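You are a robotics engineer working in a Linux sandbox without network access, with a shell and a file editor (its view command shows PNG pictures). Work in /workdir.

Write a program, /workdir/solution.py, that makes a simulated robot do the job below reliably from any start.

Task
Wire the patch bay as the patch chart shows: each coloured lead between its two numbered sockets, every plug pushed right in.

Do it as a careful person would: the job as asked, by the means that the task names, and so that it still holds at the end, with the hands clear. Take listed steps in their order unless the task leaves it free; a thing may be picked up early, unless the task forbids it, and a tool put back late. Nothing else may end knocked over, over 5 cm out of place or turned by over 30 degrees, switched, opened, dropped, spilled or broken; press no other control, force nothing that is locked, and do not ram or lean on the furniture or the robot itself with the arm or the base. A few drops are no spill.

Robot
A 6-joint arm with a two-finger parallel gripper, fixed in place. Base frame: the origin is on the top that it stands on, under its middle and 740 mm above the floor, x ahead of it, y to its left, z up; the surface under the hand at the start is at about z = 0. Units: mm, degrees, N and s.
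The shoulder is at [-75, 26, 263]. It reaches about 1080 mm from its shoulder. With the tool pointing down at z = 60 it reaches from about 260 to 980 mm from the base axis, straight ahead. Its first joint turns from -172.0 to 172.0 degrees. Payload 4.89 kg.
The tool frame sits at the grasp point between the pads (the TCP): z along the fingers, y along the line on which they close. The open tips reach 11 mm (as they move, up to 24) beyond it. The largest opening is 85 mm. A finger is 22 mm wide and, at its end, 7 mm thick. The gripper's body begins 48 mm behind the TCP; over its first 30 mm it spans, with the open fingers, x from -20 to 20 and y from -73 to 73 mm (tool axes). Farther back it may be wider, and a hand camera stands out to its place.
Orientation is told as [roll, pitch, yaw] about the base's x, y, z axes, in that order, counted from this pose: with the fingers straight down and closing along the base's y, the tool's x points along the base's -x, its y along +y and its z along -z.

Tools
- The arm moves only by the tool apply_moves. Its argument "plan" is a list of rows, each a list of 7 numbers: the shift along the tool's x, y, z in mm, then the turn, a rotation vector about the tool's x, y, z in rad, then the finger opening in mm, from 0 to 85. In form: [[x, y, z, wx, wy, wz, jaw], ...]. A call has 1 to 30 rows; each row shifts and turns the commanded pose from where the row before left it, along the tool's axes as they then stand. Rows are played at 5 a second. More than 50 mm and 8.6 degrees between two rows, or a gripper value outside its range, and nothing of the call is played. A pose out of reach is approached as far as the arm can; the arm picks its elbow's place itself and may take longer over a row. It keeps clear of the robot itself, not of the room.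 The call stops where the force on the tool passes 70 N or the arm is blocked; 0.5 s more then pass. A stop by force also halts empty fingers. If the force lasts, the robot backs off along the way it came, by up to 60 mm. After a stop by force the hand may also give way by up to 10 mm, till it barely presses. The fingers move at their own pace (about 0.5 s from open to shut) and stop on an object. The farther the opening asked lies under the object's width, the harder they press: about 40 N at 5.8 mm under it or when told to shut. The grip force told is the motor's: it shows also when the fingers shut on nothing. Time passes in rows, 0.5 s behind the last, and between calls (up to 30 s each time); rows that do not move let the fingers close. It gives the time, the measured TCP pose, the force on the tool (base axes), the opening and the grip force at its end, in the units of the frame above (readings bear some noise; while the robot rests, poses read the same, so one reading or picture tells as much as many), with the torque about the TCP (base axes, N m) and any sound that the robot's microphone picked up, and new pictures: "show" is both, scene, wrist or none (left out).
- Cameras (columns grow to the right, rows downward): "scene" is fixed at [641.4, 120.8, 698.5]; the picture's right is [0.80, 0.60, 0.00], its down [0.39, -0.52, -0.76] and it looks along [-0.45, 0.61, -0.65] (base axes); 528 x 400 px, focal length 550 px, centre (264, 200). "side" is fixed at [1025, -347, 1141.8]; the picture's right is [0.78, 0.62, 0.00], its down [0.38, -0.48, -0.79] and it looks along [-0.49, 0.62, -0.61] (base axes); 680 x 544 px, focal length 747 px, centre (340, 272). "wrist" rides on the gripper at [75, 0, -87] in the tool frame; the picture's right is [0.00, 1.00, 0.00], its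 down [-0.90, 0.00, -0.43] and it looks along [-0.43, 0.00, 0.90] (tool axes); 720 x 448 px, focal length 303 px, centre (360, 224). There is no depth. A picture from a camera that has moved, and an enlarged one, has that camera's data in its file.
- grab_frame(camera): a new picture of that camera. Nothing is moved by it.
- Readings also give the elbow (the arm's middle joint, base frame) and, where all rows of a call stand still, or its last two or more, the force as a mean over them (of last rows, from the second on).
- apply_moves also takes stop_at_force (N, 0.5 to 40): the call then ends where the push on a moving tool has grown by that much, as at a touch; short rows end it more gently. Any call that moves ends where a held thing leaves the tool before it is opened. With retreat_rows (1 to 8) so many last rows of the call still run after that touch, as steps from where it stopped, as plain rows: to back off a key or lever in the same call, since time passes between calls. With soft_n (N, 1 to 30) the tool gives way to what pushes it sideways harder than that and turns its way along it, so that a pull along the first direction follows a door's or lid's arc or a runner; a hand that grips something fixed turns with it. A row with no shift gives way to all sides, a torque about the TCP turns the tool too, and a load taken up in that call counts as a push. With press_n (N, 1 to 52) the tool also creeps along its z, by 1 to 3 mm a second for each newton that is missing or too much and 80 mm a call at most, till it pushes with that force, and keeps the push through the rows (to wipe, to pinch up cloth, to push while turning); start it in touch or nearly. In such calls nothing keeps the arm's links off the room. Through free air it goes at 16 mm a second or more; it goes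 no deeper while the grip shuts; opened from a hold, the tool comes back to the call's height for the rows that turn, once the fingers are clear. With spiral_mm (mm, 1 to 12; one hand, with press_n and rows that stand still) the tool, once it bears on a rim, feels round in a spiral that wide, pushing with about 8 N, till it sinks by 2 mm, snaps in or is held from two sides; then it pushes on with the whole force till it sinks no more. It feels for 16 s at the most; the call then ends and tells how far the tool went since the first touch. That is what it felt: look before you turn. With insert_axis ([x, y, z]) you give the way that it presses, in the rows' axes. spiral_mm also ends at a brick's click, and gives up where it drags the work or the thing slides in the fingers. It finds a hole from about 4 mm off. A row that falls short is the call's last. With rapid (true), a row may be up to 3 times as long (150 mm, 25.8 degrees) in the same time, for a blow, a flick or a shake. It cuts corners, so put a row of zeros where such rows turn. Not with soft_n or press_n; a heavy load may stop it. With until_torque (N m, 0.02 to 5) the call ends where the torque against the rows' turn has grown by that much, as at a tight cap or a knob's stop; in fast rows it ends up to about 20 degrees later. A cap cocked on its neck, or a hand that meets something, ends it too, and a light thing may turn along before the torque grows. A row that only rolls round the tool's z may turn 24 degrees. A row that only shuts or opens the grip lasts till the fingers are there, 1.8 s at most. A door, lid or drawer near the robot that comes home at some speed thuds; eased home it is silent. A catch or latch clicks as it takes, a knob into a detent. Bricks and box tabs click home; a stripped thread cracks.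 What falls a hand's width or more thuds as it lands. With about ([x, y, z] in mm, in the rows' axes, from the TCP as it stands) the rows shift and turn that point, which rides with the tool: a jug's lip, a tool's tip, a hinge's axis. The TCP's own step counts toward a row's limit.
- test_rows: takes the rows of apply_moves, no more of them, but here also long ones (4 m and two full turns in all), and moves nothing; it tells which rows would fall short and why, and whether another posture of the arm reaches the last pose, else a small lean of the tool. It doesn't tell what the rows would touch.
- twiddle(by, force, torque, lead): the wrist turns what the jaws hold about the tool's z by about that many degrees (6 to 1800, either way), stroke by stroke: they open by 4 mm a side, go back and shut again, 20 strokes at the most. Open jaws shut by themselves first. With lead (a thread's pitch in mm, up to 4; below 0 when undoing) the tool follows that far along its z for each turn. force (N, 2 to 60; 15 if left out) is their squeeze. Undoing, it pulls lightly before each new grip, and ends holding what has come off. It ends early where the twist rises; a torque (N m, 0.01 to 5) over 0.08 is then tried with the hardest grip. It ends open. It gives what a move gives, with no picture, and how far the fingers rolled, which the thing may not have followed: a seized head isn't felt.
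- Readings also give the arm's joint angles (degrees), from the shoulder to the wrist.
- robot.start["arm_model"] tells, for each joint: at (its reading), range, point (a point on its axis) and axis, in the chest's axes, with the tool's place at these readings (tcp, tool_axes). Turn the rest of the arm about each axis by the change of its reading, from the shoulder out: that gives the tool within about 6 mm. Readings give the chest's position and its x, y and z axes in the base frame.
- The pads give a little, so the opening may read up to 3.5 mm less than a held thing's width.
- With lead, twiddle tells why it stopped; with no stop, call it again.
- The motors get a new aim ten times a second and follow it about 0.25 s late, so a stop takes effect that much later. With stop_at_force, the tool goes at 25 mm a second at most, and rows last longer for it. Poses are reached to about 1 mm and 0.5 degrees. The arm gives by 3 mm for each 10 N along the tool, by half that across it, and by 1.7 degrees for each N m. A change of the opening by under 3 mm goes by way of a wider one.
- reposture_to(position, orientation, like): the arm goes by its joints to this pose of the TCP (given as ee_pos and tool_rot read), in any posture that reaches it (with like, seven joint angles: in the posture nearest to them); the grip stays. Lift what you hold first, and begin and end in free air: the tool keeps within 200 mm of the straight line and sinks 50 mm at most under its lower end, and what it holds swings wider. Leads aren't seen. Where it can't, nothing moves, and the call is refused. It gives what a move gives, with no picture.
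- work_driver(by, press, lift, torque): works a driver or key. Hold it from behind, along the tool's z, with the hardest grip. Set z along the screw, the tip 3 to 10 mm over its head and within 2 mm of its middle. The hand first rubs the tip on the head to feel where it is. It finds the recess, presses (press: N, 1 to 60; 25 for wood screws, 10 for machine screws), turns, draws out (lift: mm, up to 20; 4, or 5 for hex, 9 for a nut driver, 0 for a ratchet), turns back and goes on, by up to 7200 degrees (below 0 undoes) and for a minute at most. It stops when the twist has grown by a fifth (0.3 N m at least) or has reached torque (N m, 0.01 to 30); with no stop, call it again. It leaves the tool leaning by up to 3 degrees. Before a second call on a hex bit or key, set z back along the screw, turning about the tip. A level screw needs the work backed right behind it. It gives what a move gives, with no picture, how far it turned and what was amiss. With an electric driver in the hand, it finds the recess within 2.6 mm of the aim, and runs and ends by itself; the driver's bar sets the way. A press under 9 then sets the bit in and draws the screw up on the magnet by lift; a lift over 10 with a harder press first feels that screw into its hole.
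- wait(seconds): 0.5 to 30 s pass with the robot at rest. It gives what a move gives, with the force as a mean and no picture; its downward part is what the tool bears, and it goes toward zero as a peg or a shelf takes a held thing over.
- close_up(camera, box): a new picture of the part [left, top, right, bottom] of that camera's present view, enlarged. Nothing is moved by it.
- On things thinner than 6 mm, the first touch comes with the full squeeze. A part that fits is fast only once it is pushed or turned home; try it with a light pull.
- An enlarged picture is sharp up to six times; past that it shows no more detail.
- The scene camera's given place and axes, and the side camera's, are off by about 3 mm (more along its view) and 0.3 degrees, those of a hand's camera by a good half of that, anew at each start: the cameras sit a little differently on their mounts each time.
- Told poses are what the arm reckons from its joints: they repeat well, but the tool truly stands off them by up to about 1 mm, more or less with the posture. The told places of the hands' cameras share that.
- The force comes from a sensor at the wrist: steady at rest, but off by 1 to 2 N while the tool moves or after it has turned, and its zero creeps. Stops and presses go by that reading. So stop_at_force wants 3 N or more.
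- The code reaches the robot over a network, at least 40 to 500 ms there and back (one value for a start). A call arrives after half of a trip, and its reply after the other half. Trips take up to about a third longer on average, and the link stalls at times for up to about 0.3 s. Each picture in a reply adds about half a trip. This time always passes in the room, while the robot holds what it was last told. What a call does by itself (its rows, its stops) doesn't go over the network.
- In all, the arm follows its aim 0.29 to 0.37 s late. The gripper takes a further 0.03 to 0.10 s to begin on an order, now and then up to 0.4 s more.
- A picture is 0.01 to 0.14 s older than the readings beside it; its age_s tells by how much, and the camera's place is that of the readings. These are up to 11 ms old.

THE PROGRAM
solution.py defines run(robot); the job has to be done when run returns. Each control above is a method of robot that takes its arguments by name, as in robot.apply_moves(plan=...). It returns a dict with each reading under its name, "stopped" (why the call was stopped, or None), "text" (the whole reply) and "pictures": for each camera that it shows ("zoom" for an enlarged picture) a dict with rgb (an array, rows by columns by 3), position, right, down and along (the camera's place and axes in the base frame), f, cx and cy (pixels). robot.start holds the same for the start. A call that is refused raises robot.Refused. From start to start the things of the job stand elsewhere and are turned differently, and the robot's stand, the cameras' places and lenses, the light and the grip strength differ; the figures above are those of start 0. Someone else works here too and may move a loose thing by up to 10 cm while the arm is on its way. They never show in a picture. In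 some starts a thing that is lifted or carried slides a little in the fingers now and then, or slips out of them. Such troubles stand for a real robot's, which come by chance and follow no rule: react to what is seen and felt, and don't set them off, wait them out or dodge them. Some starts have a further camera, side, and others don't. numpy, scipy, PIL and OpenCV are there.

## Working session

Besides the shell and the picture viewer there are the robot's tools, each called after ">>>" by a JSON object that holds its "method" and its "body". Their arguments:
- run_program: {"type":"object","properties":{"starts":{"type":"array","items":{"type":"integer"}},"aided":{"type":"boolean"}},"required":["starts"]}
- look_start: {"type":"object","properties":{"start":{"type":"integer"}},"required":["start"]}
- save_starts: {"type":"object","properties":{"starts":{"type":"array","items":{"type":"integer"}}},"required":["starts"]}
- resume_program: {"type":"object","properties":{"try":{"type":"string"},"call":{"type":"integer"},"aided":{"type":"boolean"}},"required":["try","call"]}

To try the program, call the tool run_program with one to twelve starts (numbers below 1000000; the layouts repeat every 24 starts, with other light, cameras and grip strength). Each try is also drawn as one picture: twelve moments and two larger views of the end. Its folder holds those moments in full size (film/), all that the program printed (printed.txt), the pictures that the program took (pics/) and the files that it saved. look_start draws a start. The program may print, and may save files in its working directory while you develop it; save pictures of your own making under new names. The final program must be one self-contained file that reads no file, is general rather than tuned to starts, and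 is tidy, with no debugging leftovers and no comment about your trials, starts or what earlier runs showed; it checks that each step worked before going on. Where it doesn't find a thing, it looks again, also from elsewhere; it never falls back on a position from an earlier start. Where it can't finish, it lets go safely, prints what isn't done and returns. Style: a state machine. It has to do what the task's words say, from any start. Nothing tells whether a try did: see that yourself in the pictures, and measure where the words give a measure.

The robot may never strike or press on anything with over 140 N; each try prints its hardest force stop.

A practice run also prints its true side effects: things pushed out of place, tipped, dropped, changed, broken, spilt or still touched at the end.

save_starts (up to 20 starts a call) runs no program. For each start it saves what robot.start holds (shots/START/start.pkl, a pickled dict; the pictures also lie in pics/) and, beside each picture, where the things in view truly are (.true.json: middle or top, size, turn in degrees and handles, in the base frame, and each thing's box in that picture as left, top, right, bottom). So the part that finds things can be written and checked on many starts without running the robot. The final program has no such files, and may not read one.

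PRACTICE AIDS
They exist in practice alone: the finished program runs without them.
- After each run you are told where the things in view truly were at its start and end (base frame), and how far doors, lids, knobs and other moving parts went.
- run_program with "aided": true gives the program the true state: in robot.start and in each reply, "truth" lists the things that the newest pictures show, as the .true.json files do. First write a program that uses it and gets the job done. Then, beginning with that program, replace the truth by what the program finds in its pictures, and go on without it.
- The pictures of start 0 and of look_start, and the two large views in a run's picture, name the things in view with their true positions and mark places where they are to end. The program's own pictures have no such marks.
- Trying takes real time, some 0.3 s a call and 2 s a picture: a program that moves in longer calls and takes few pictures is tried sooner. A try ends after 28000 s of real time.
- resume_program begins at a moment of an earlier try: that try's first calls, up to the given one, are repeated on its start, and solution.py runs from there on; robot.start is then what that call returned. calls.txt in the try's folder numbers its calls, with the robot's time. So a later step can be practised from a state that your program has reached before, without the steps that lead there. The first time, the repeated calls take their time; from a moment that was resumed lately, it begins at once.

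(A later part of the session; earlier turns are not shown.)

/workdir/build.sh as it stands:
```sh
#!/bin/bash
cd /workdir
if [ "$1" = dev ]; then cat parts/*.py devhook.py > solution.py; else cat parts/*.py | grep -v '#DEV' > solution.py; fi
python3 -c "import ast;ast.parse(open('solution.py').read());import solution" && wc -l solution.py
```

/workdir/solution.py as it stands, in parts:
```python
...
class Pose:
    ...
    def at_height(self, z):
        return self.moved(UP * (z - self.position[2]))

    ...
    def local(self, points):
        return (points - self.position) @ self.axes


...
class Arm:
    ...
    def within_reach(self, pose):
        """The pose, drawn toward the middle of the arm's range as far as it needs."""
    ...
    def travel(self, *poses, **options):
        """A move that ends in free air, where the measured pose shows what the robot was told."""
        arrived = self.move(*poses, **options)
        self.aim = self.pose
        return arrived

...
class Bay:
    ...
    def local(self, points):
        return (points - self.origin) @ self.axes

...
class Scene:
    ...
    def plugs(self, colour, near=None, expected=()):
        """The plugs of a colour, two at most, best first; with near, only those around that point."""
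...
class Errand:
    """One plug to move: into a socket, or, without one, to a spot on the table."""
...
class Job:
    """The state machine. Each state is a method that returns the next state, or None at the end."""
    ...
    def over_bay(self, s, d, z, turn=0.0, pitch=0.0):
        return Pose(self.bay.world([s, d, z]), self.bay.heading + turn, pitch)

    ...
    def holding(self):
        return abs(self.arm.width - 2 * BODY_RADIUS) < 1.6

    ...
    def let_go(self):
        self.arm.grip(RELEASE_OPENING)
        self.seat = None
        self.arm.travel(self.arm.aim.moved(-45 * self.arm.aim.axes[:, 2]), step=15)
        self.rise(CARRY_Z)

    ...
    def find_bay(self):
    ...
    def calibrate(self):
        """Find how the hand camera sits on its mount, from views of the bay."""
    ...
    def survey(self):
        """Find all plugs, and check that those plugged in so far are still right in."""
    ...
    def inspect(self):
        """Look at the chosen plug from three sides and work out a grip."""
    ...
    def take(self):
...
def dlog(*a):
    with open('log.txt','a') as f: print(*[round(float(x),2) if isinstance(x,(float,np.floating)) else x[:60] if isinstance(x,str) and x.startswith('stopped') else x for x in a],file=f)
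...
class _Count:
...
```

>>> {"method": "run_program", "body": {"starts": [0,2,3]}}

```text
start 0: the program ran to its end; ended at 920 s after 740 calls; force stops 0; side effects: none; picture: runs/009_start0/film.png
truly, at the start (base frame, mm): green patch lead middle [158.0, 341.0, 3.0]; green patch plug middle [55.0, 383.0, 7.0], turned 57.0 degrees; green patch plug middle [78.0, 419.0, 7.0], turned 57.0 degrees; red patch lead middle [294.0, 481.0, 3.0]; red patch plug middle [183.0, 484.0, 7.0], turned 77.0 degrees; red patch plug middle [192.0, 525.0, 7.0], turned 77.0 degrees; white patch lead middle [255.0, 626.0, 3.0]; white patch plug middle [150.0, 590.0, 7.0], turned 98.0 degrees; white patch plug middle [144.0, 631.0, 7.0], turned 98.0 degrees; yellow patch lead middle [277.0, 701.0, 3.0]; yellow patch plug middle [168.0, 678.0, 7.0], turned 91.0 degrees; yellow patch plug middle [167.0, 720.0, 7.0], turned 91.0 degrees; orange patch lead middle [264.0, 762.0, 3.0]; orange patch plug middle [153.0, 761.0, 7.0], turned 80.0 degrees; orange patch plug middle [160.0, 803.0, 7.0], turned 80.0 degrees; blue patch lead middle [250.0, 893.0, 3.0]
truly, at the end (base frame, mm): green patch lead middle [158.0, 341.0, 3.0]; green patch plug middle [55.0, 383.0, 7.0], turned 57.0 degrees; green patch plug middle [78.0, 419.0, 7.0], turned 57.0 degrees; red patch lead middle [172.0, 550.0, 33.0]; red patch plug middle [60.0, 508.0, 40.0], turned 84.0 degrees; red patch plug middle [75.0, 619.0, 40.0], turned 82.0 degrees; white patch lead middle [163.0, 806.0, 46.0]; white patch plug middle [101.0, 813.0, 40.0], turned -104.0 degrees; white patch plug middle [108.0, 869.0, 40.0], turned 85.0 degrees; yellow patch lead middle [179.0, 588.0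, 35.0]; yellow patch plug middle [68.0, 563.0, 40.0], turned 82.0 degrees; yellow patch plug middle [79.0, 647.0, 40.0], turned 81.0 degrees; orange patch lead middle [194.0, 728.0, 18.0]; orange patch plug middle [87.0, 702.0, 40.0], turned 82.0 degrees; orange patch plug middle [97.0, 811.0, 7.0], turned 61.0 degrees; blue patch lead middle [126.0, 857.0, 47.0]
Stopped: could not keep track of the bay. Not plugged in: orange 10, green 7, green 9, blue 2, blue 4.

start 2: the program ran to its end; ended at 1970 s after 1385 calls; force stops 0; side effects: none; picture: runs/009_start2/film.png
truly, at the start (base frame, mm): green patch lead middle [258.0, -218.0, 3.0]; green patch plug middle [271.0, -107.0, 7.0], turned -17.0 degrees; green patch plug middle [311.0, -120.0, 7.0], turned -17.0 degrees; red patch lead middle [450.0, -203.0, 3.0]; red patch plug middle [388.0, -111.0, 7.0], turned 23.0 degrees; red patch plug middle [426.0, -95.0, 7.0], turned 23.0 degrees; white patch lead middle [567.0, -224.0, 3.0]; white patch plug middle [495.0, -140.0, 7.0], turned 29.0 degrees; white patch plug middle [531.0, -119.0, 7.0], turned 29.0 degrees; yellow patch lead middle [686.0, -238.0, 3.0]; yellow patch plug middle [620.0, -149.0, 7.0], turned 26.0 degrees; yellow patch plug middle [657.0, -131.0, 7.0], turned 26.0 degrees; orange patch lead middle [797.0, -189.0, 3.0]; orange patch plug middle [727.0, -103.0, 7.0], turned 28.0 degrees; orange patch plug middle [764.0, -83.0, 7.0], turned 28.0 degrees; blue patch lead middle [923.0, -142.0, 3.0]
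truly, at the end (base frame, mm): green patch lead middle [630.0, -137.0, 15.0]; green patch plug middle [541.0, -49.0, 7.0], turned 33.0 degrees; green patch plug middle [645.0, -28.0, 35.0], turned 10.0 degrees; red patch lead middle [493.0, -146.0, 24.0]; red patch plug middle [425.0, -65.0, 35.0], turned 11.0 degrees; red patch plug middle [535.0, -47.0, 35.0], turned 10.0 degrees; white patch lead middle [615.0, -239.0, 4.0]; white patch plug middle [586.0, -137.0, 7.0], turned 0.0 degrees; white patch plug middle [621.0, -126.0, 7.0], turned 8.0 degrees; yellow patch lead middle [538.0, -152.0, 26.0]; yellow patch plug middle [480.0, -56.0, 35.0], turned 10.0 degrees; yellow patch plug middle [563.0, -43.0, 35.0], turned 9.0 degrees; orange patch lead middle [674.0, -143.0, 17.0]; orange patch plug middle [584.0, -72.0, 8.0], turned 37.0 degrees; orange patch plug middle [673.0, -23.0, 35.0], turned 10.0 degrees; blue patch lead middle [489.0, -150.0, 30.0]
Stopped: could not keep track of the bay. Not plugged in: orange 8, green 7, white 12, white 14.

start 3: the program ran to its end; ended at 586 s after 415 calls; force stops 1, the hardest at 70 N; side effects: bay tipped; orange patch a on the floor; orange patch b on the floor; bay was pushed out of place; picture: runs/009_start3/film.png
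truly, at the start (base frame, mm): green patch lead middle [235.0, 438.0, 3.0]; green patch plug middle [124.0, 430.0, 7.0], turned 83.0 degrees; green patch plug middle [129.0, 472.0, 7.0], turned 83.0 degrees; red patch lead middle [234.0, 552.0, 3.0]; red patch plug middle [124.0, 535.0, 7.0], turned 88.0 degrees; red patch plug middle [125.0, 577.0, 7.0], turned 88.0 degrees; white patch lead middle [285.0, 656.0, 3.0]; white patch plug middle [176.0, 639.0, 7.0], turned 88.0 degrees; white patch plug middle [177.0, 681.0, 7.0], turned 88.0 degrees; yellow patch lead middle [271.0, 774.0, 5.0]; yellow patch plug middle [185.0, 708.0, 7.0], turned 116.0 degrees; yellow patch plug middle [160.0, 747.0, 7.0], turned 111.0 degrees; orange patch lead middle [238.0, 779.0, 5.0]; orange patch plug middle [128.0, 807.0, 7.0], turned 66.0 degrees; orange patch plug middle [152.0, 848.0, 7.0], turned 63.0 degrees; blue patch lead middle [280.0, 897.0, 3.0]
truly, at the end (base frame, mm): green patch lead middle [363.0, 294.0, 3.0]; green patch plug middle [251.0, 280.0, 7.0], turned 90.0 degrees; green patch plug middle [257.0, 302.0, 7.0], turned 96.0 degrees; red patch lead middle [120.0, 326.0, 193.0]; red patch plug middle [71.0, 327.0, 105.0], turned 23.0 degrees; red patch plug middle [183.0, 333.0, 105.0], turned 4.0 degrees; white patch lead middle [339.0, 387.0, 98.0]; white patch plug middle [234.0, 429.0, 7.0], turned 61.0 degrees; white patch plug middle [434.0, 347.0, 109.0], turned -1.0 degrees; yellow patch lead middle [168.0, 334.0, 210.0]; yellow patch plug middle [127.0, 330.0, 105.0], turned 17.0 degrees; yellow patch plug middle [211.0, 334.0, 105.0], turned -13.0 degrees; orange patch lead middle [540.0, 534.0, -729.0]; orange patch plug middle [629.0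, 490.0, -733.0], turned 73.0 degrees; orange patch plug middle [612.0, 449.0, -730.0], turned 29.0 degrees; blue patch lead middle [280.0, 897.0, 3.0]
Stopped: the patch bay was not found. Not plugged in: orange 8, orange 10, green 7, green 9, blue 2, blue 4, white 12.
```

```bash
cd /workdir && grep -v saved runs/009_start0/log.txt | cut -c1-230 | head -120
```

```text
FIND_BAY t=0 cpu=0 call=0
  bay 0.92 1.0 [ 45.9 686.1   0. ] -179.75
CALIBRATE t=10 cpu=4 call=5
  cal [-1.8  1.7 -1.   0.2 -0.1  0.   0.1] [np.float64(1.0), np.float64(0.0), np.float64(0.49107142857142855), np.float64(0.5892857142857143), np.float64(0.5089285714285714)]
  track 1.0 [ 2.8 -0.2  0. ] -0.05
READ_CHART t=18 cpu=4 call=16
  chart {'red': [1, 5], 'orange': [8, 10], 'yellow': [3, 6], 'green': [7, 9], 'blue': [2, 4], 'white': [12, 14]}
  chart {'red': [1, 5], 'orange': [8, 10], 'yellow': [3, 6], 'green': [7, 9], 'blue': [2, 4], 'white': [12, 14]}
SURVEY t=24 cpu=5 call=24
  track 0.66 [-0.3  0.   0. ] 0.0
   r(-204,131,7 h-14 p1 1.00) r(-163,141,7 h-14 p1 1.00) o(113,110,6 h-11 p-0 1.00) o(72,102,6 h-11 p-0 0.99) y(30,117,6 h1 p-0 0.99) y(-12,117,6 h1 p-0 0.98) g(-304,4,7 h-32 p-2 0.81) g(-268,28,8 h-33 p-1 0.79) b(262,105,5 h-21 p
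CHOOSE t=31 cpu=8 call=31
  errand ('w(-59,93,6 h7 p-1 0.78)', 14, None, 137.0)
INSPECT t=31 cpu=8 call=31
  plug w(-59,94,6 h7 p-3 0.83)
  grasp (0, 0) cost 0.22 open 25.0 [-25.    0.   17.5   0. ] 785
TAKE t=38 cpu=9 call=37
  down short 0.19 None [-0.2  0.   0.1]
  width 14.4
LIFT t=42 cpu=9 call=41
  lifted 13.6 [ 0.1 -0.1 -1. ]
  carried 13.6 [-0.2 -0.  -0.9] None
  carried 13.6 [-0.1 -0.2 -0.2] None
  carried 13.6 [ 0.2  0.2 -0.5] None
APPROACH t=57 cpu=9 call=47
  gauge [-25.    0.   17.6   0. ] [-24.3  -0.   16.7   0.6] 0.87
LINE_UP t=64 cpu=9 call=52
  touch [182.4   1.   40.8] [ 0.4  0.6 -0. ]
  gauge2 [-24.7   0.1  17.    0.8] 0.77
INSERT t=71 cpu=10 call=56
  half [ -0.4 -11.9   0.4] [ 0.6  4.6 -0.7] None
  push 3.0 [ -0.1 -29.3  -0.1] [ 0.3 11.1 -0.8] snap None
RELEASE t=81 cpu=10 call=59
SURVEY t=85 cpu=10 call=64
  track 0.67 [-0.3 -0.6  0. ] -0.01
   r(-204,132,7 h-14 p2 1.00) r(-163,141,7 h-13 p-0 1.00) o(72,102,6 h-10 p0 0.99) o(113,110,6 h-11 p-0 0.94) y(30,117,6 h1 p-1 0.99) y(-12,118,6 h1 p-1 0.99) g(-269,27,7 h-34 p-0 0.80) g(-305,4,6 h-32 p-1 0.79) w(211,124,7 h-132 
  track 0.94 [0.1 0.  0. ] -0.01
   r(-204,131,7 h-13 p1 1.00) r(-164,141,6 h-13 p-0 1.00) o(72,102,6 h-11 p-0 0.97) o(113,110,6 h-11 p-1 0.93) y(-12,117,6 h1 p-0 0.97) y(30,117,6 h1 p-0 0.97) g(-304,5,7 h-33 p0 0.83) g(-269,27,7 h-33 p-1 0.83) b(249,99,6 h-27 p-
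CHOOSE t=102 cpu=17 call=80
  errand ('w(211,124,7 h-131 p-1 0.91)', 12, None, None)
INSPECT t=102 cpu=17 call=80
  plug w(211,124,7 h-131 p-2 0.85)
  grasp (0, 0) cost 0.15 open 25.0 [-21.    0.   17.5   0. ] 790
TAKE t=110 cpu=18 call=93
  down short -0.01 None [-0.1  0.1  0.1]
  width 13.6
LIFT t=113 cpu=18 call=97
  lifted 13.6 [ 0.2 -0.2 -1.2]
APPROACH t=116 cpu=18 call=98
  gauge [-21.    0.   17.4   0. ] [-19.4  -0.3  17.3   2.2] 0.63
LINE_UP t=131 cpu=18 call=105
  touch [126.6   0.5  41.2] [0.4 0.3 0. ]
  gauge2 [-19.5  -0.4  17.4   2.7] 0.57
INSERT t=139 cpu=18 call=109
  half [  0.1 -11.    1.2] [ 0.6  6.2 -0.3] None
  push 3.0 [  1.4 -26.4   0.8] [ 4.1 16.8 -2. ]  None
  push 4.2 [  1.7 -27.4   0.3] [ 3.9 17.7 -1.9]  None
  push 5.5 [  1.8 -30.5   0.2] [ 6.5 13.4 -2.9]  None
  push 7.0 [  1.8 -31.6   0.3] [ 7.  14.3 -3. ]  None
  push 8.5 [  1.8 -33.6   0.1] [ 6.8 14.1 -2.3]  None
APPROACH t=164 cpu=18 call=117
  gauge [-19.5  -0.4  17.4   2.7] [-17.8  -0.3  14.5   3.1] 0.7
RECOVER t=172 cpu=19 call=124
  !!! recover 13.6 None
SURVEY t=183 cpu=19 call=132
  track 0.46 [ 1.2 -2.8  0. ] 0.02
FIND_BAY t=187 cpu=19 call=139
  bay 0.92 1.0 [ 39.1 690.8   0. ] -177.99
SURVEY t=190 cpu=20 call=142
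  track 0.68 [-0.1  0.2  0. ] -0.02
   r(-210,132,7 h-16 p1 1.00) r(-170,142,7 h-15 p-0 1.00) o(67,111,6 h-13 p-0 0.99) o(106,120,6 h-12 p-1 0.88) y(24,124,6 h-1 p-1 0.99) y(-18,124,7 h-1 p-0 0.99) g(-306,1,6 h-35 p-1 0.80) g(-271,26,7 h-36 p-0 0.78) b(273,34,10 h-1
CHOOSE t=198 cpu=22 call=149
  errand ('w(113,113,31 h17 p20 0.86)', 12, None, None)
INSPECT t=198 cpu=22 call=149
  plug w(113,113,31 h18 p20 0.76)
  grasp (0, 0) cost 6.43 open 22.0 [-14.5   0.   20.8   0. ] 2319
TAKE t=204 cpu=22 call=158
  down short 0.22 None [-0.6  0.1  0. ]
  width 14.0
LIFT t=209 cpu=22 call=162
  lifted 14.0 [-0.5 -0.2 -0.7]
APPROACH t=212 cpu=22 call=163
  gauge [-14.5   0.   21.    0. ] [-11.4  -0.2  18.7  -6.9] 0.8
RECOVER t=224 cpu=23 call=168
  !!! recover 14.0 None
SURVEY t=242 cpu=23 call=176
  track 0.7 [ 0.1 -0.   0. ] 0.03
   r(-210,131,7 h-16 p1 1.00) r(-170,142,7 h-16 p1 1.00) o(67,111,6 h-13 p-0 0.96) y(-18,124,6 h-1 p-0 0.99) y(24,124,6 h-1 p-0 0.99) g(-306,1,7 h-35 p-1 0.80) g(-271,26,7 h-35 p-1 0.78) b(274,34,9 h-104 p-16 0.93) b(263,83,9 h-10
  track 0.96 [-0.  0.  0.] -0.0
   r(-211,131,6 h-15 p-1 1.00) r(-170,142,6 h-15 p-0 1.00) o(67,111,6 h-12 p-0 0.93) o(86,115,6 h-4 p-1 0.91) y(24,124,6 h-1 p-0 0.98) y(-18,124,6 h-1 p0 0.97) g(-305,2,8 h-36 p1 0.84) g(-272,25,7 h-35 p-1 0.82) b(262,84,10 h-108 
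CHOOSE t=261 cpu=29 call=192
  errand ('w(130,112,15 h-2 p12 0.81)', 12, None, None)
INSPECT t=261 cpu=29 call=192
  plug w(130,112,16 h-2 p11 0.77)
  grasp (0, 0) cost 1.71 open 22.0 [-25.    0.   17.5   0. ] 1567
TAKE t=271 cpu=30 call=201
  down short 0.29 None [-0.2  0.   0.1]
  width 13.6
LIFT t=276 cpu=30 call=205
  lifted 13.6 [-0.2  0.1 -0.7]
APPROACH t=279 cpu=30 call=206
  gauge [-25.    0.   17.7   0. ] [-25.1  -0.2  16.9   1.6] 0.8
LINE_UP t=290 cpu=31 call=211
  touch [126.1   0.8  41.1] [0.3 0.5 0. ]
  gauge2 [-25.3  -0.1  17.5   2.7] 0.8
INSERT t=303 cpu=31 call=215
  half [  0.2 -11.5   0.6] [-1.8  4.8  1. ] None
  push 3.0 [ -0.2 -29.   -0.2] [-0.1 12.2  0.1] snap None
RELEASE t=318 cpu=31 call=218
SURVEY t=325 cpu=31 call=223
  track 0.67 [-0.2 -0.6  0. ] -0.01
   r(-210,131,7 h-16 p1 1.00) r(-170,142,7 h-16 p0 1.00) o(67,111,6 h-12 p0 0.96) y(24,124,6 h-1 p-1 0.99) y(-18,124,6 h-1 p-1 0.99) g(-272,25,7 h-35 p-1 0.80) g(-307,1,6 h-34 p-2 0.80) b(260,90,10 h-112 p-17 0.92) b(274,39,9 h-10
  track 0.96 [-0.  0.  0.] -0.01
   r(-211,131,6 h-15 p-0 1.00) r(-170,142,6 h-15 p-0 1.00) o(67,111,6 h-12 p0 0.93) o(86,115,6 h-3 p-1 0.93) y(24,124,6 h-1 p-0 0.98) y(-18,124,6 h-1 p-0 0.97) g(-306,1,7 h-36 p0 0.83) g(-271,26,7 h-36 p0 0.82) b(259,90,10 h-112 p
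CHOOSE t=345 cpu=37 call=239
  errand ('r(-211,131,6 h-15 p-0 1.00)', 1, None, -137.0)
INSPECT t=345 cpu=37 call=239
  plug r(-210,131,7 h-15 p0 1.00)
  grasp (0, 0) cost 0.27 open 25.0 [-25.   -0.   17.5   0. ] 881
TAKE t=354 cpu=38 call=245
```

View /workdir/runs/009_start0/film.png

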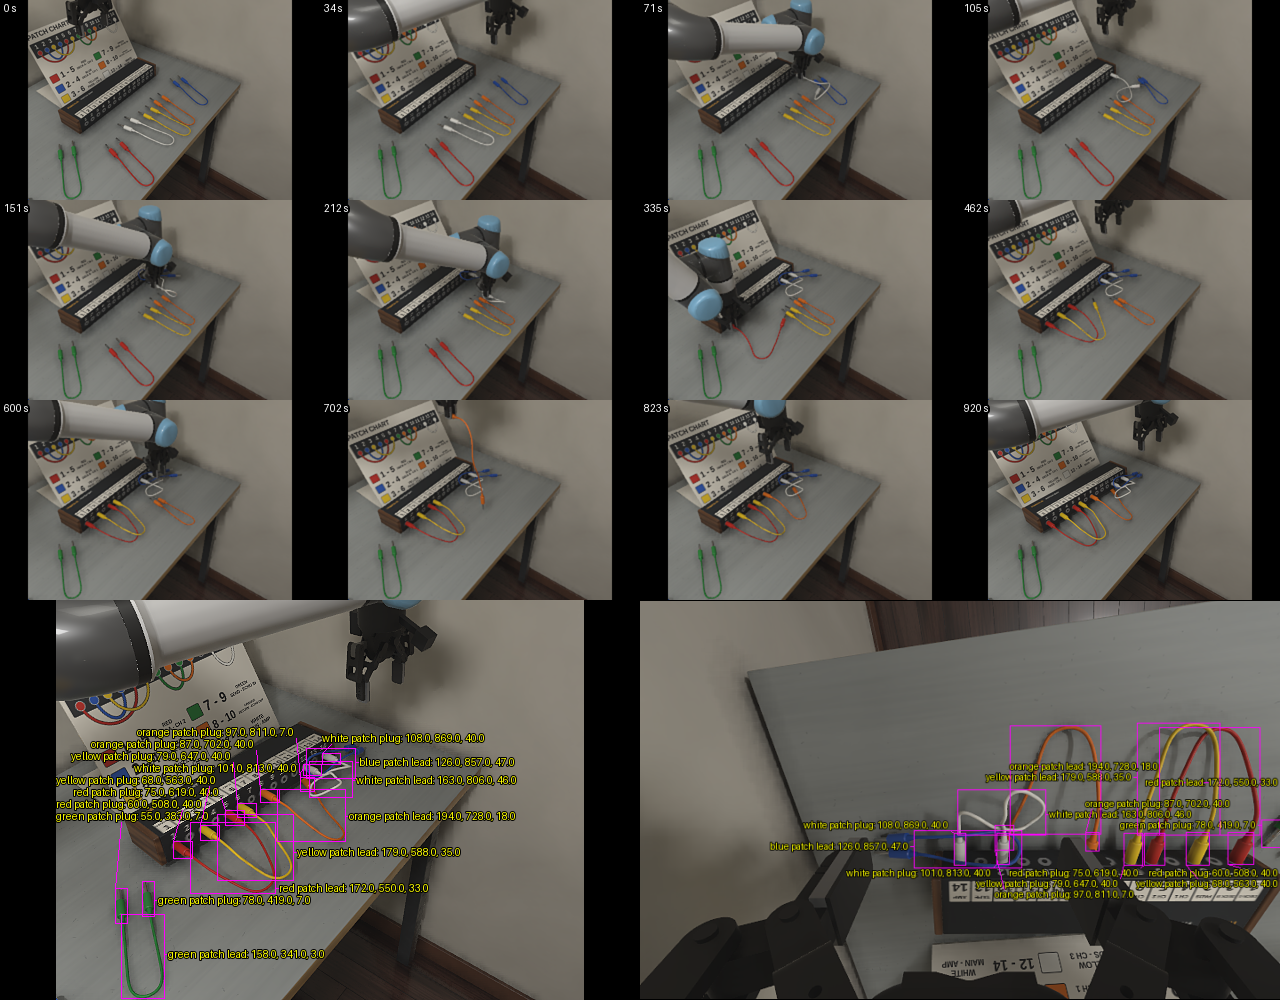

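```bash
cd /workdir && cat > lg.py <<'E'
import sys,re
for r in sys.argv[1:]:
    print('==',r);line=''
    for l in open(r+'/log.txt'):
        l=re.sub(r' +',' ',l.strip()).replace('[ ','[').replace(' ]',']').replace("'",'')
        if l.startswith('CHOOSE'): print(line);line='c'+l.split('call=')[1]
        elif l.startswith('errand'): line+=' '+l[8:-1].replace(', None','')
        elif l.startswith('grasp'): line+=' G'+l.split('cost ')[1].split()[0]+('' if '(0, 0)' in l else l[6:l.index(')')+1])
        elif l.startswith('width'): line+='' if abs(float(l[6:])-14)<1 else ' W'+l[6:]
        elif l.startswith('gauge2'): line+=' pit'+l.split()[-2][:-1]
        elif l.startswith('gauge') and float(l.split()[-1])<.5: line+=' BADGAUGE'+l.split()[-1]
        elif l.startswith('half') and 'stopped' in l: line+=' '+l[:l.index('stopped')]
        elif l.startswith('push'): line+=' snap' if 'snap' in l else ' P'+l.split('] [')[1].split()[1]
        elif l.startswith('!!!'): line+=' '+l[2:70]
        elif l.startswith('FIND_BAY'): line+=' FB'
        elif l.endswith('MISSING'): line+=' M'
        elif l.startswith(('END','Trace')): line+=' '+l
    print(line)
E
python3 lg.py runs/009*
```

```text
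== runs/009_start0
 FB
c31 w(-59,93,6 h7 p-1 0.78), 14, 137.0 G0.22 pit0.8 snap M M
c80 w(211,124,7 h-131 p-1 0.91), 12 G0.15 pit2.7 P16.8 P17.7 P13.4 P14.3 P14.1 ! recover 13.6 None FB
c149 w(113,113,31 h17 p20 0.86), 12 G6.43 ! recover 14.0 None M
c192 w(130,112,15 h-2 p12 0.81), 12 G1.71 pit2.7 snap M
c239 r(-211,131,6 h-15 p-0 1.00), 1, -137.0 G0.27 pit0.8 snap M
c285 r(-38,137,6 h-67 p-1 0.97), 5 G0.07 pit0. snap
c319 y(-2,124,6 h-8 p0 0.98), 3, -36.0 G1.55 pit1.3 snap M
c365 y(13,53,6 h-37 p0 0.94), 6 G0.07 pit1. pit2.1 pit1.3 pit1.5 ! recover 14.4 None
c433 y(-19,105,6 h-44 p-1 0.96), 6 G0.07 pit1.1 snap
c468 o(67,111,6 h-12 p-0 0.96), 8, 59.0 G7.39 pit-0.5 pit0.3 pit-1.1 pit-0.7 ! recover 13.2 None
c539 o(12,103,6 h6 p0 1.00), 8, 59.0 G0.07 pit1.2 pit1.2 pit0.8 pit1.3 ! recover 14.4 None
c609 o(12,109,6 h4 p-1 0.99), 8, 59.0 G0.07 pit0.6 snap
c646 o(132,59,6 h-33 p1 0.89), 10 G3.45 ! recover 3.6 None FB FB FB FB FB FB FB END t=1240 cpu=91
== runs/009_start2
 FB
c29 o(166,70,7 h29 p1 0.98), o(225,80,7 h0 p0 0.00), 180.0 G0.28
c54 w(-103,126,6 h29 p-1 0.75), 12, 171.0 G0.14 pit3.8 half [0.3 -1.5 1.1] [-1. 1.7 2.3]  pit3. pit3.1 half [-0.1 -3.3 1.5] [-1. -1.4 3.1]  pit4.1 ! recover 14.4 None
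c127 r(-171,82,6 h23 p-0 0.98), 5, -115.0 G0.22 pit-0.6 snap
c164 r(4,62,5 h-70 p-5 0.94), 1 G0.07 pit0.7 snap
c197 b(288,24,7 h29 p-2 0.97), 4, -203.0 G0.25 pit-1.8 snap
c239 b(-253,105,5 h57 p-0 0.94), 2 G0.07 pit0.2 snap
c277 y(26,134,6 h19 p-1 0.96), 3, -36.0 G0.24 pit0.1 snap
c313 y(-4,36,7 h-24 p-2 0.93), 6 G0.07 pit0.5 pit-0.3 pit0.1 pit0.1 ! recover 14.0 None
c379 y(19,67,7 h-39 p-2 0.95), 6 G0.07 pit1.2 pit0.8 ! recover 13.6 None
c429 y(23,72,7 h-41 p-2 0.95), 6 G0.07 pit0.5 pit-0.2 pit-0.1 pit-0.8 ! recover 13.6 None
c495 y(4,59,6 h-32 p-2 0.94), 6 G0.07 pit-0. ! recover 13.6 None
c535 y(5,55,6 h-32 p-2 0.94), 6 G0.07 pit0.5 pit0.2 pit-0.3 ! recover 13.6 None FB
c605 y(-13,47,7 h-24 p-2 0.94), 6 G0.07 pit-0.4 snap
c638 g(-324,95,5 h-18 p-0 0.75), 7, 31.0 G5.04(8, 8)
c684 g(-288,106,6 h-15 p1 0.75), 9, -3.0 G0.17(0, 4) ! stop: stopped in row 15: the arm was blocked; the commanded pose i pit-2.2 snap
c726 g(-35,30,7 h12 p1 0.69), 7 G4.18
c744 g(-35,30,7 h12 p0 0.68), 7 G4.52
c762 g(-35,30,7 h12 p-0 0.66), 7 G4.43
c780 g(-35,30,7 h13 p1 0.69), 7 G4.63
c798 g(-35,30,7 h11 p1 0.68), 7 G4.48
c816 g(-35,30,7 h12 p2 0.66), 7 G4.51
c834 o(224,80,8 h21 p2 0.96), 10, -35.0 G0.19 pit0.6 pit0.6 pit3.3 pit1. ! recover 14.4 None
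c905 w(214,80,7 h-140 p-0 0.83), 12, 171.0 G0.07 pit4.5 half [0.3 -1.9 1.3] [-0.7 1.2 1.4]  pit3.6 half [-0.3 -2.5 1.4] [0. 0.3 2.]  pit5. half [0.1 -1.7 1.2] [-1.5 1.8 1.7]  pit3.6 half [-0.1 -11.1 2.1] [1.4 5.2 3.2]  P12.3 P11.7 P12.2 P11.7 P11.4 ! recover 14.0 None FB
c997 w(126,115,7 h-10 p-2 0.93), 14, 137.0 G0.24 pit2.4 P11.2 P12.2 P11.6 P10.8 P10.7 FB pit3.1 P11.4 P12.2 P12.5 P12.5 P10.6 FB ! recover 14.4 None
c1080 g(-62,29,4 h18 p-8 0.55), 7 G12.38 FB
c1107 g(-62,29,5 h18 p-4 0.56), 7 G11.82
c1125 g(-62,28,4 h17 p-6 0.55), 7 G11.92 M
c1151 g(-62,29,6 h19 p-1 0.57), 7 G12.39 M
c1177 g(-62,29,7 h19 p-1 0.58), 7 G12.78 M
c1203 o(70,116,7 h-24 p-2 0.93), 10, -35.0 G0.73 ! recover 14.4 None FB M
c1251 o(14,75,7 h-2 p-1 0.93), 8, 104.0 G0.2 ! recover 14.0 None M
c1290 o(138,92,7 h-11 p-3 0.97), 10, -35.0 G0.07 pit-2.2 snap
c1326 o(-53,79,7 h27 p-7 0.83), 8 G5.24 W12.8 M
c1353 o(-52,75,7 h27 p-7 0.84), 8 G3.74 W15.6 ! recover 3.2 None FB FB END t=2563 cpu=170
== runs/009_start3
 FB
c30 r(-64,80,7 h4 p-0 1.00), 5, -115.0 G0.26 pit-1. snap
c67 r(-174,198,8 h84 p-8 0.88), 1 G0.08 pit-0.6 snap
c104 y(71,128,8 h32 p-0 1.00), 3, -51.0 G0.62 pit-0.3 snap
c141 y(-0,50,7 h-30 p1 0.95), 6 G0.07 pit-0. pit0.3 pit0.3 pit0. ! recover 14.1 None
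c209 y(-0,82,7 h-40 p-0 0.94), 6 G1.52
c228 y(-0,82,7 h-39 p0 0.94), 6 G1.31
c247 y(-2,80,7 h-38 p-0 0.96), 6 G0.85 pit0. snap
c281 w(45,121,6 h3 p-2 0.87), 14, 77.0 G0.22 pit3.4 half [0.4 -1.9 1.2] [0.1 -0.3 -0.4]  pit2.4 snap
c333 w(29,70,8 h43 p-1 0.84), 12 G0.07 pit3.2 half [-0.1 -10.6 2.1] [-2.4 6.4 3.8]  P17.9 P14.3 P14.4 P13.5 P14.5 FB ! heard thud, thud ! stop: stopped in row 4: the force on the tool passed its limit at  ! recover 14.4 None END t=838 cpu=57
```

```bash
cd /workdir
cat > exp1.py <<'E'

def run(robot):
    robot=_Count(robot)
    try:
        J=Job(robot);arm=J.arm
        J.find_bay();J.calibrate()
        J.chart={'red': [1, 5], 'orange': [8, 10], 'yellow': [3, 6], 'green': [7, 9], 'blue': [2, 4], 'white': [12, 14]}
        def pick(c):
            J.survey()
            J.errand=Errand(min(J.plugs[c],key=lambda p:J.bay.local(p.front)[0]))
            assert J.inspect()==J.take
            assert J.take()==J.lift
            arm.travel(arm.pose.at_height(100),step=15)
        for c,s in (('yellow',200),('white',170)):
            pick(c);arm.travel(arm.pose.at_height(380),arm.within_reach(J.over_bay(s,60,380)),arm.within_reach(J.over_bay(s,80,50)),step=30);J.let_go()
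        pick('red')
        def second():
            T=robot.grab_frame(camera='scene')['truth']
            P=[t for t in T if t['name']=='red patch plug' and np.linalg.norm(np.array(t['centre'])-arm.pose.position)>27]
            if not P: return 'none'
            t=P[0];s,d,z=J.bay.local(np.array(t['centre']))-[S0,D0,0]
            return '(%.0f %.0f %.0f h%.0f t%d)'%(s,d,z,(t['yaw']+90-J.bay.heading+135)%180-135,t.get('tilt',0))
        S0,D0=-150,35
        o=lambda s,d,z:J.over_bay(S0+s,D0+d,z)
        V=[[(0,62,330),(0,62,110)],[(30,62,330),(0,62,110)],[(60,62,330),(0,62,110)],[(100,62,330),(0,62,110)],[(140,62,330),(0,62,110)],
           [(100,100,330),(0,62,110)],[(100,100,330),(0,120,150),(0,62,110)],[(100,10,330),(0,62,110)],[(30,0,330),(0,120,150),(0,62,110)],[(100,0,330),(50,120,150),(0,62,110)],[(180,20,330),(0,62,110)],[(40,30,330),(-60,90,150),(0,62,110)]]
        for v in V:
            arm.travel(arm.pose.at_height(380),o(v[0][0],v[0][1],380),step=25,rest=3);a=second() if v is V[0] or v is V[3] else ''
            arm.travel(*[o(*p) for p in v],step=20);b=second()
            arm.travel(o(0,62,48),o(0,18,48),step=10);dlog('RES',v,a,b,second(),arm.width)
            arm.travel(o(0,40,100))
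            if not J.holding(): J.let_go();pick('red')
    except Exception:
        dlog(_tb.format_exc())
    dlog('END t=%.0f cpu=%.0f'%(_time.time()-_T0,_time.process_time()))
E
./build.sh dev; cat exp1.py >> solution.py
```

```text
1396 solution.py
```

>>> {"method": "run_program", "body": {"starts": [0,2,8,11,13,17], "aided": true}}

```text
start 0: the program ran to its end; ended at 287 s after 181 calls; force stops 0; side effects: red patch a is still touched; picture: runs/010_start0/film.png
truly, at the start (base frame, mm): green patch lead middle [158.0, 341.0, 3.0]; green patch plug middle [55.0, 383.0, 7.0], turned 57.0 degrees; green patch plug middle [78.0, 419.0, 7.0], turned 57.0 degrees; red patch lead middle [294.0, 481.0, 3.0]; red patch plug middle [183.0, 484.0, 7.0], turned 77.0 degrees; red patch plug middle [192.0, 525.0, 7.0], turned 77.0 degrees; white patch lead middle [255.0, 626.0, 3.0]; white patch plug middle [150.0, 590.0, 7.0], turned 98.0 degrees; white patch plug middle [144.0, 631.0, 7.0], turned 98.0 degrees; yellow patch lead middle [277.0, 701.0, 3.0]; yellow patch plug middle [168.0, 678.0, 7.0], turned 91.0 degrees; yellow patch plug middle [167.0, 720.0, 7.0], turned 91.0 degrees; orange patch lead middle [264.0, 762.0, 3.0]; orange patch plug middle [153.0, 761.0, 7.0], turned 80.0 degrees; orange patch plug middle [160.0, 803.0, 7.0], turned 80.0 degrees; blue patch lead middle [250.0, 893.0, 3.0]
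truly, at the end (base frame, mm): green patch lead middle [158.0, 341.0, 3.0]; green patch plug middle [55.0, 383.0, 7.0], turned 57.0 degrees; green patch plug middle [78.0, 419.0, 7.0], turned 57.0 degrees; red patch lead middle [215.0, 558.0, 26.0]; red patch plug middle [102.0, 540.0, 89.0], turned 86.0 degrees; red patch plug middle [150.0, 659.0, 7.0], turned 53.0 degrees; white patch lead middle [227.0, 849.0, 8.0]; white patch plug middle [115.0, 837.0, 7.0], turned 82.0 degrees; white patch plug middle [122.0, 866.0, 8.0], turned 97.0 degrees; yellow patch lead middle [202.0, 885.0, 11.0]; yellow patch plug middle [102.0, 908.0, 8.0], turned 70.0 degrees; yellow patch plug middle [94.0, 878.0, 7.0], turned 101.0 degrees; orange patch lead middle [264.0, 762.0, 3.0]; orange patch plug middle [153.0, 761.0, 7.0], turned 79.0 degrees; orange patch plug middle [160.0, 803.0, 7.0], turned 80.0 degrees; blue patch lead middle [251.0, 893.0, 3.0]

start 2: the program ran to its end; ended at 275 s after 150 calls; force stops 0; side effects: red patch a is still touched; picture: runs/010_start2/film.png
truly, at the start (base frame, mm): green patch lead middle [258.0, -218.0, 3.0]; green patch plug middle [271.0, -107.0, 7.0], turned -17.0 degrees; green patch plug middle [311.0, -120.0, 7.0], turned -17.0 degrees; red patch lead middle [450.0, -203.0, 3.0]; red patch plug middle [388.0, -111.0, 7.0], turned 23.0 degrees; red patch plug middle [426.0, -95.0, 7.0], turned 23.0 degrees; white patch lead middle [567.0, -224.0, 3.0]; white patch plug middle [495.0, -140.0, 7.0], turned 29.0 degrees; white patch plug middle [531.0, -119.0, 7.0], turned 29.0 degrees; yellow patch lead middle [686.0, -238.0, 3.0]; yellow patch plug middle [620.0, -149.0, 7.0], turned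 26.0 degrees; yellow patch plug middle [657.0, -131.0, 7.0], turned 26.0 degrees; orange patch lead middle [797.0, -189.0, 3.0]; orange patch plug middle [727.0, -103.0, 7.0], turned 28.0 degrees; orange patch plug middle [764.0, -83.0, 7.0], turned 28.0 degrees; blue patch lead middle [923.0, -142.0, 3.0]
truly, at the end (base frame, mm): green patch lead middle [258.0, -218.0, 3.0]; green patch plug middle [271.0, -107.0, 7.0], turned -17.0 degrees; green patch plug middle [311.0, -120.0, 7.0], turned -17.0 degrees; red patch lead middle [464.0, -174.0, 31.0]; red patch plug middle [446.0, -63.0, 81.0], turned 0.0 degrees; red patch plug middle [540.0, -86.0, 7.0], turned -22.0 degrees; white patch lead middle [760.0, -183.0, 10.0]; white patch plug middle [789.0, -70.0, 9.0], turned -28.0 degrees; white patch plug middle [846.0, -111.0, 7.0], turned -33.0 degrees; yellow patch lead middle [762.0, -193.0, 7.0]; yellow patch plug middle [803.0, -81.0, 7.0], turned -35.0 degrees; yellow patch plug middle [866.0, -145.0, 7.0], turned -47.0 degrees; orange patch lead middle [797.0, -190.0, 3.0]; orange patch plug middle [727.0, -103.0, 7.0], turned 28.0 degrees; orange patch plug middle [756.0, -88.0, 7.0], turned 33.0 degrees; blue patch lead middle [927.0, -140.0, 3.0]

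start 8: the program ran to its end; ended at 269 s after 150 calls; force stops 0; side effects: red patch a is still touched; picture: runs/010_start8/film.png
truly, at the start (base frame, mm): green patch lead middle [277.0, -227.0, 3.0]; green patch plug middle [308.0, -120.0, 7.0], turned -27.0 degrees; green patch plug middle [345.0, -140.0, 7.0], turned -27.0 degrees; red patch lead middle [451.0, -210.0, 3.0]; red patch plug middle [408.0, -108.0, 7.0], turned 12.0 degrees; red patch plug middle [449.0, -99.0, 7.0], turned 12.0 degrees; white patch lead middle [549.0, -292.0, 3.0]; white patch plug middle [532.0, -182.0, 7.0], turned -2.0 degrees; white patch plug middle [574.0, -183.0, 7.0], turned -2.0 degrees; yellow patch lead middle [602.0, -205.0, 3.0]; yellow patch plug middle [594.0, -94.0, 7.0], turned -9.0 degrees; yellow patch plug middle [635.0, -100.0, 7.0], turned -9.0 degrees; orange patch lead middle [716.0, -226.0, 3.0]; orange patch plug middle [737.0, -117.0, 7.0], turned -22.0 degrees; orange patch plug middle [776.0, -132.0, 7.0], turned -22.0 degrees; blue patch lead middle [886.0, -221.0, 3.0]
truly, at the end (base frame, mm): green patch lead middle [277.0, -227.0, 3.0]; green patch plug middle [308.0, -120.0, 7.0], turned -27.0 degrees; green patch plug middle [345.0, -140.0, 7.0], turned -27.0 degrees; red patch lead middle [489.0, -199.0, 32.0]; red patch plug middle [469.0, -90.0, 84.0], turned 5.0 degrees; red patch plug middle [548.0, -100.0, 7.0], turned -14.0 degrees; white patch lead middle [747.0, -206.0, 12.0]; white patch plug middle [804.0, -99.0, 8.0], turned -36.0 degrees; white patch plug middle [848.0, -169.0, 11.0], turned -50.0 degrees; yellow patch lead middle [781.0, -198.0, 7.0]; yellow patch plug middle [831.0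, -84.0, 7.0], turned -35.0 degrees; yellow patch plug middle [894.0, -176.0, 10.0], turned -62.0 degrees; orange patch lead middle [716.0, -226.0, 3.0]; orange patch plug middle [737.0, -117.0, 7.0], turned -22.0 degrees; orange patch plug middle [776.0, -132.0, 7.0], turned -21.0 degrees; blue patch lead middle [888.0, -221.0, 3.0]

start 11: the program ran to its end; ended at 279 s after 161 calls; force stops 0; side effects: red patch a is still touched; picture: runs/010_start11/film.png
truly, at the start (base frame, mm): green patch lead middle [191.0, 321.0, 3.0]; green patch plug middle [85.0, 355.0, 7.0], turned 61.0 degrees; green patch plug middle [105.0, 391.0, 7.0], turned 61.0 degrees; red patch lead middle [323.0, 557.0, 3.0]; red patch plug middle [214.0, 534.0, 7.0], turned 91.0 degrees; red patch plug middle [214.0, 576.0, 7.0], turned 91.0 degrees; white patch lead middle [292.0, 671.0, 3.0]; white patch plug middle [189.0, 629.0, 7.0], turned 101.0 degrees; white patch plug middle [180.0, 671.0, 7.0], turned 101.0 degrees; yellow patch lead middle [227.0, 731.0, 3.0]; yellow patch plug middle [116.0, 723.0, 7.0], turned 83.0 degrees; yellow patch plug middle [121.0, 765.0, 7.0], turned 83.0 degrees; orange patch lead middle [260.0, 803.0, 3.0]; orange patch plug middle [150.0, 819.0, 7.0], turned 71.0 degrees; orange patch plug middle [164.0, 859.0, 7.0], turned 71.0 degrees; blue patch lead middle [234.0, 929.0, 3.0]
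truly, at the end (base frame, mm): green patch lead middle [191.0, 321.0, 3.0]; green patch plug middle [85.0, 355.0, 7.0], turned 61.0 degrees; green patch plug middle [105.0, 391.0, 7.0], turned 61.0 degrees; red patch lead middle [180.0, 523.0, 32.0]; red patch plug middle [70.0, 516.0, 82.0], turned 83.0 degrees; red patch plug middle [87.0, 590.0, 7.0], turned 72.0 degrees; white patch lead middle [240.0, 767.0, 9.0]; white patch plug middle [123.0, 811.0, 7.0], turned 61.0 degrees; white patch plug middle [202.0, 868.0, 20.0], turned 43.0 degrees; yellow patch lead middle [218.0, 898.0, 11.0]; yellow patch plug middle [122.0, 847.0, 9.0], turned 112.0 degrees; yellow patch plug middle [180.0, 804.0, 7.0], turned 166.0 degrees; orange patch lead middle [258.0, 791.0, 3.0]; orange patch plug middle [141.0, 767.0, 7.0], turned 87.0 degrees; orange patch plug middle [163.0, 859.0, 7.0], turned 70.0 degrees; blue patch lead middle [234.0, 929.0, 3.0]

start 13: the program ran to its end; ended at 282 s after 161 calls; force stops 0; side effects: red patch a is still touched; picture: runs/010_start13/film.png
truly, at the start (base frame, mm): green patch lead middle [129.0, 349.0, 3.0]; green patch plug middle [22.0, 320.0, 7.0], turned 94.0 degrees; green patch plug middle [19.0, 362.0, 7.0], turned 94.0 degrees; red patch lead middle [247.0, 453.0, 3.0]; red patch plug middle [136.0, 451.0, 7.0], turned 80.0 degrees; red patch plug middle [143.0, 493.0, 7.0], turned 80.0 degrees; white patch lead middle [284.0, 606.0, 3.0]; white patch plug middle [183.0, 560.0, 7.0], turned 104.0 degrees; white patch plug middle [173.0, 600.0, 7.0], turned 104.0 degrees; yellow patch lead middle [275.0, 745.0, 3.0]; yellow patch plug middle [183.0, 682.0, 7.0], turned 113.0 degrees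; yellow patch plug middle [167.0, 721.0, 7.0], turned 113.0 degrees; orange patch lead middle [255.0, 813.0, 3.0]; orange patch plug middle [148.0, 782.0, 7.0], turned 95.0 degrees; orange patch plug middle [145.0, 824.0, 7.0], turned 95.0 degrees; blue patch lead middle [238.0, 923.0, 3.0]
truly, at the end (base frame, mm): green patch lead middle [129.0, 349.0, 3.0]; green patch plug middle [22.0, 320.0, 7.0], turned 94.0 degrees; green patch plug middle [19.0, 362.0, 7.0], turned 94.0 degrees; red patch lead middle [221.0, 537.0, 28.0]; red patch plug middle [112.0, 514.0, 83.0], turned 90.0 degrees; red patch plug middle [132.0, 613.0, 7.0], turned 70.0 degrees; white patch lead middle [253.0, 811.0, 9.0]; white patch plug middle [136.0, 848.0, 15.0], turned 65.0 degrees; white patch plug middle [191.0, 892.0, 7.0], turned 61.0 degrees; yellow patch lead middle [227.0, 865.0, 8.0]; yellow patch plug middle [121.0, 864.0, 7.0], turned 86.0 degrees; yellow patch plug middle [150.0, 792.0, 7.0], turned 138.0 degrees; orange patch lead middle [255.0, 812.0, 3.0]; orange patch plug middle [151.0, 768.0, 7.0], turned 104.0 degrees; orange patch plug middle [145.0, 824.0, 7.0], turned 96.0 degrees; blue patch lead middle [238.0, 923.0, 3.0]

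start 17: the program ran to its end; ended at 306 s after 179 calls; force stops 0; side effects: red patch a is still touched; picture: runs/010_start17/film.png
truly, at the start (base frame, mm): green patch lead middle [273.0, 364.0, 3.0]; green patch plug middle [170.0, 404.0, 7.0], turned 58.0 degrees; green patch plug middle [192.0, 440.0, 7.0], turned 58.0 degrees; red patch lead middle [278.0, 490.0, 3.0]; red patch plug middle [170.0, 517.0, 7.0], turned 65.0 degrees; red patch plug middle [188.0, 555.0, 7.0], turned 65.0 degrees; white patch lead middle [278.0, 649.0, 3.0]; white patch plug middle [175.0, 609.0, 7.0], turned 100.0 degrees; white patch plug middle [167.0, 650.0, 7.0], turned 100.0 degrees; yellow patch lead middle [276.0, 719.0, 3.0]; yellow patch plug middle [165.0, 709.0, 7.0], turned 84.0 degrees; yellow patch plug middle [169.0, 751.0, 7.0], turned 84.0 degrees; orange patch lead middle [278.0, 840.0, 3.0]; orange patch plug middle [178.0, 793.0, 7.0], turned 104.0 degrees; orange patch plug middle [167.0, 834.0, 7.0], turned 104.0 degrees; blue patch lead middle [124.0, 929.0, 3.0]
truly, at the end (base frame, mm): green patch lead middle [273.0, 364.0, 3.0]; green patch plug middle [170.0, 404.0, 7.0], turned 58.0 degrees; green patch plug middle [192.0, 440.0, 7.0], turned 58.0 degrees; red patch lead middle [226.0, 534.0, 30.0]; red patch plug middle [120.0, 509.0, 85.0], turned 97.0 degrees; red patch plug middle [123.0, 585.0, 7.0], turned 81.0 degrees; white patch lead middle [228.0, 792.0, 11.0]; white patch plug middle [109.0, 827.0, 8.0], turned 62.0 degrees; white patch plug middle [183.0, 893.0, 8.0], turned 47.0 degrees; yellow patch lead middle [179.0, 897.0, 5.0]; yellow patch plug middle [81.0, 856.0, 7.0], turned 92.0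 degrees; yellow patch plug middle [63.0, 898.0, 7.0], turned 103.0 degrees; orange patch lead middle [278.0, 840.0, 3.0]; orange patch plug middle [178.0, 793.0, 7.0], turned 104.0 degrees; orange patch plug middle [168.0, 834.0, 7.0], turned 104.0 degrees; blue patch lead middle [124.0, 929.0, 3.0]
```

```bash
cd /workdir && python3 - <<'E'
import glob
R=[[l[4:].strip() for l in open(f) if l.startswith('RES')] for f in sorted(glob.glob('runs/010*/log.txt'))]
for k in range(12):
    L=[r[k] for r in R if len(r)>k]
    print(L[0].split(']')[0]);print('    ',' | '.join(l.split(']')[1][:-5].strip().replace(' t90','') for l in L))
E
tail -qn2 runs/010*/log.txt | cut -c1-100 | grep -v RES; grep -h '!!!' runs/010*/log.txt | cut -c1-200
```

```text
[(0, 62, 330), (0, 62, 110)
     (3 151 68 h13 t2) (48 41 7 h-1) (57 16 7 h-3) | (1 42 363 h-0) (1 41 94 h-0) (0 -1 30 h-0) | (-1 40 362 h1) (0 41 93 h-0) (-3 -4 30 h1) | (7 80 7 h-35) (7 80 7 h-35) (7 80 7 h-35 | (0 41 361 h0) (-1 42 92 h0) (-1 -1 30 h-1) | (-9 115 65 h19 t9) (10 42 7 h12) (15 10 7 h16)
[(30, 62, 330), (0, 62, 110)
     (108 42 7 h-23) (105 40 7 h-23) | (35 39 7 h4) (0 -1 31 h-0) | (-1 40 92 h-0 t89) (-1 -3 30 h1 t89) | (124 123 7 h-57) (128 115 7 h-57) | (-1 43 92 h0) (-1 -1 30 h0) | (86 19 7 h-14) (80 21 7 h-11)
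[(60, 62, 330), (0, 62, 110)
     (104 48 7 h-22) (104 44 7 h-25) | (-1 41 94 h-0) (0 -1 30 h-0) | (-1 41 93 h1 t89) (-2 -3 30 h1 t89) | (110 102 7 h-42) (120 92 7 h-46) | (133 50 7 h-36) (128 48 7 h-33) | (85 45 7 h-18) (89 37 7 h-20)
[(100, 62, 330), (0, 62, 110)
     (125 140 65 h8 t6) (149 133 7 h-66) (149 128 7 h-66) | (105 135 66 h18 t4) (0 41 93 h-0) (0 -1 30 h-0) | (99 38 362 h1 t89) (-1 41 93 h1 t89) (-0 -2 30 h1 t89) | (102 166 68 h18 t2) (139 145 7 h-68) (140 138 7 h-66) | (99 142 64 h14 t2) (144 120 7 h-61) (-1 -1 30 h0) | (111 140 66 h22 t4) (144 125 7 h-64) (143 119 7 h-61)
[(140, 62, 330), (0, 62, 110)
     (157 139 7 h-69) (157 134 7 h-69) | (155 122 7 h-64) (0 -1 30 h-0) | (0 41 93 h1 t89) (-0 -2 31 h1 t89) | (153 117 7 h-59) (149 112 7 h-57) | (-1 42 92 h0) (-1 -1 30 h-1) | (144 129 7 h-67) (141 122 7 h-62)
[(100, 100, 330), (0, 62, 110)
     (150 178 7 h-83) (151 173 7 h-83) | (-2 42 94 h-0) (151 157 7 h-77) | (1 40 93 h-0 t92) (-0 -2 30 h-0 t91) | (148 166 7 h-78) (147 159 7 h-75) | (153 169 7 h-81) (-1 -1 30 h0 t91) | (142 160 7 h-77) (143 153 7 h-74)
[(100, 100, 330), (0, 120, 150), (0, 62, 110)
     (139 190 7 h-81) (141 186 7 h-88) | (127 174 7 h-76) (131 170 7 h-81) | (0 40 91 h-0 t91) (-0 -2 31 h-0 t91) | (125 178 7 h-75) (128 173 7 h-79) | (125 178 7 h-76) (-2 -1 30 h0) | (118 173 7 h-77) (122 168 7 h-80)
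[(100, 10, 330), (0, 62, 110)
     (146 107 7 h-56) (145 103 7 h-55) | (128 94 7 h-49) (1 -1 30 h-0) | (0 40 92 h-0 t91) (-0 -2 30 h-0 t91) | (125 96 7 h-51) (124 91 7 h-44) | (-2 43 92 h0) (-1 -1 30 h0) | (122 84 7 h-48) (120 78 7 h-41)
[(30, 0, 330), (0, 120, 150), (0, 62, 110)
     (88 49 7 h-17) (94 38 7 h-21) | (56 36 7 h-4) (0 -1 31 h1) | (1 41 91 h-0 t91) (-1 -2 30 h-0) | (39 38 7 h0) (43 25 7 h3) | (56 39 7 h-5) (-1 -1 30 h0) | (47 39 7 h-4) (53 22 7 h-4)
[(100, 0, 330), (50, 120, 150), (0, 62, 110)
     (110 76 7 h-30) (117 68 7 h-37) | (0 42 93 h-0) (124 90 7 h-48) | (-1 40 93 h-0 t93) (-1 -2 31 h-0 t92) | (107 94 7 h-37) (114 87 7 h-42) | (119 97 7 h-41) (124 91 7 h-48) | (109 91 7 h-39) (114 83 7 h-44)
[(180, 20, 330), (0, 62, 110)
     (197 115 10 h-64 t96) (193 118 10 h-68 t95) | (-1 41 93 h-0) (158 91 7 h-53) | (0 40 93 h-1 t92) (-1 -2 30 h-1 t92) | (164 91 7 h-54) (158 89 7 h-50) | (-1 41 92 h0 t91) (0 -1 29 h0) | (157 90 7 h-55) (151 86 7 h-50)
[(40, 30, 330), (-60, 90, 150), (0, 62, 110)
     (108 76 7 h-32) (117 67 7 h-37) | (0 41 92 h-0) (0 -1 30 h-0) | (0 41 93 h-0 t92) (-0 -2 31 h-0 t92) | (63 53 7 h-14) (70 37 7 h-12) | (-1 44 91 h0) (0 -1 30 h0) | (67 47 7 h-15) (75 34 7 h-15)
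END t=468 cpu=22
END t=460 cpu=12
END t=481 cpu=12
END t=450 cpu=16
END t=450 cpu=11
END t=457 cpu=13
  !!! stop:  stopped in row 1: the held thing left the tool; the commanded pose is now the measured one [-0.3, 0.0, -0.4]
```

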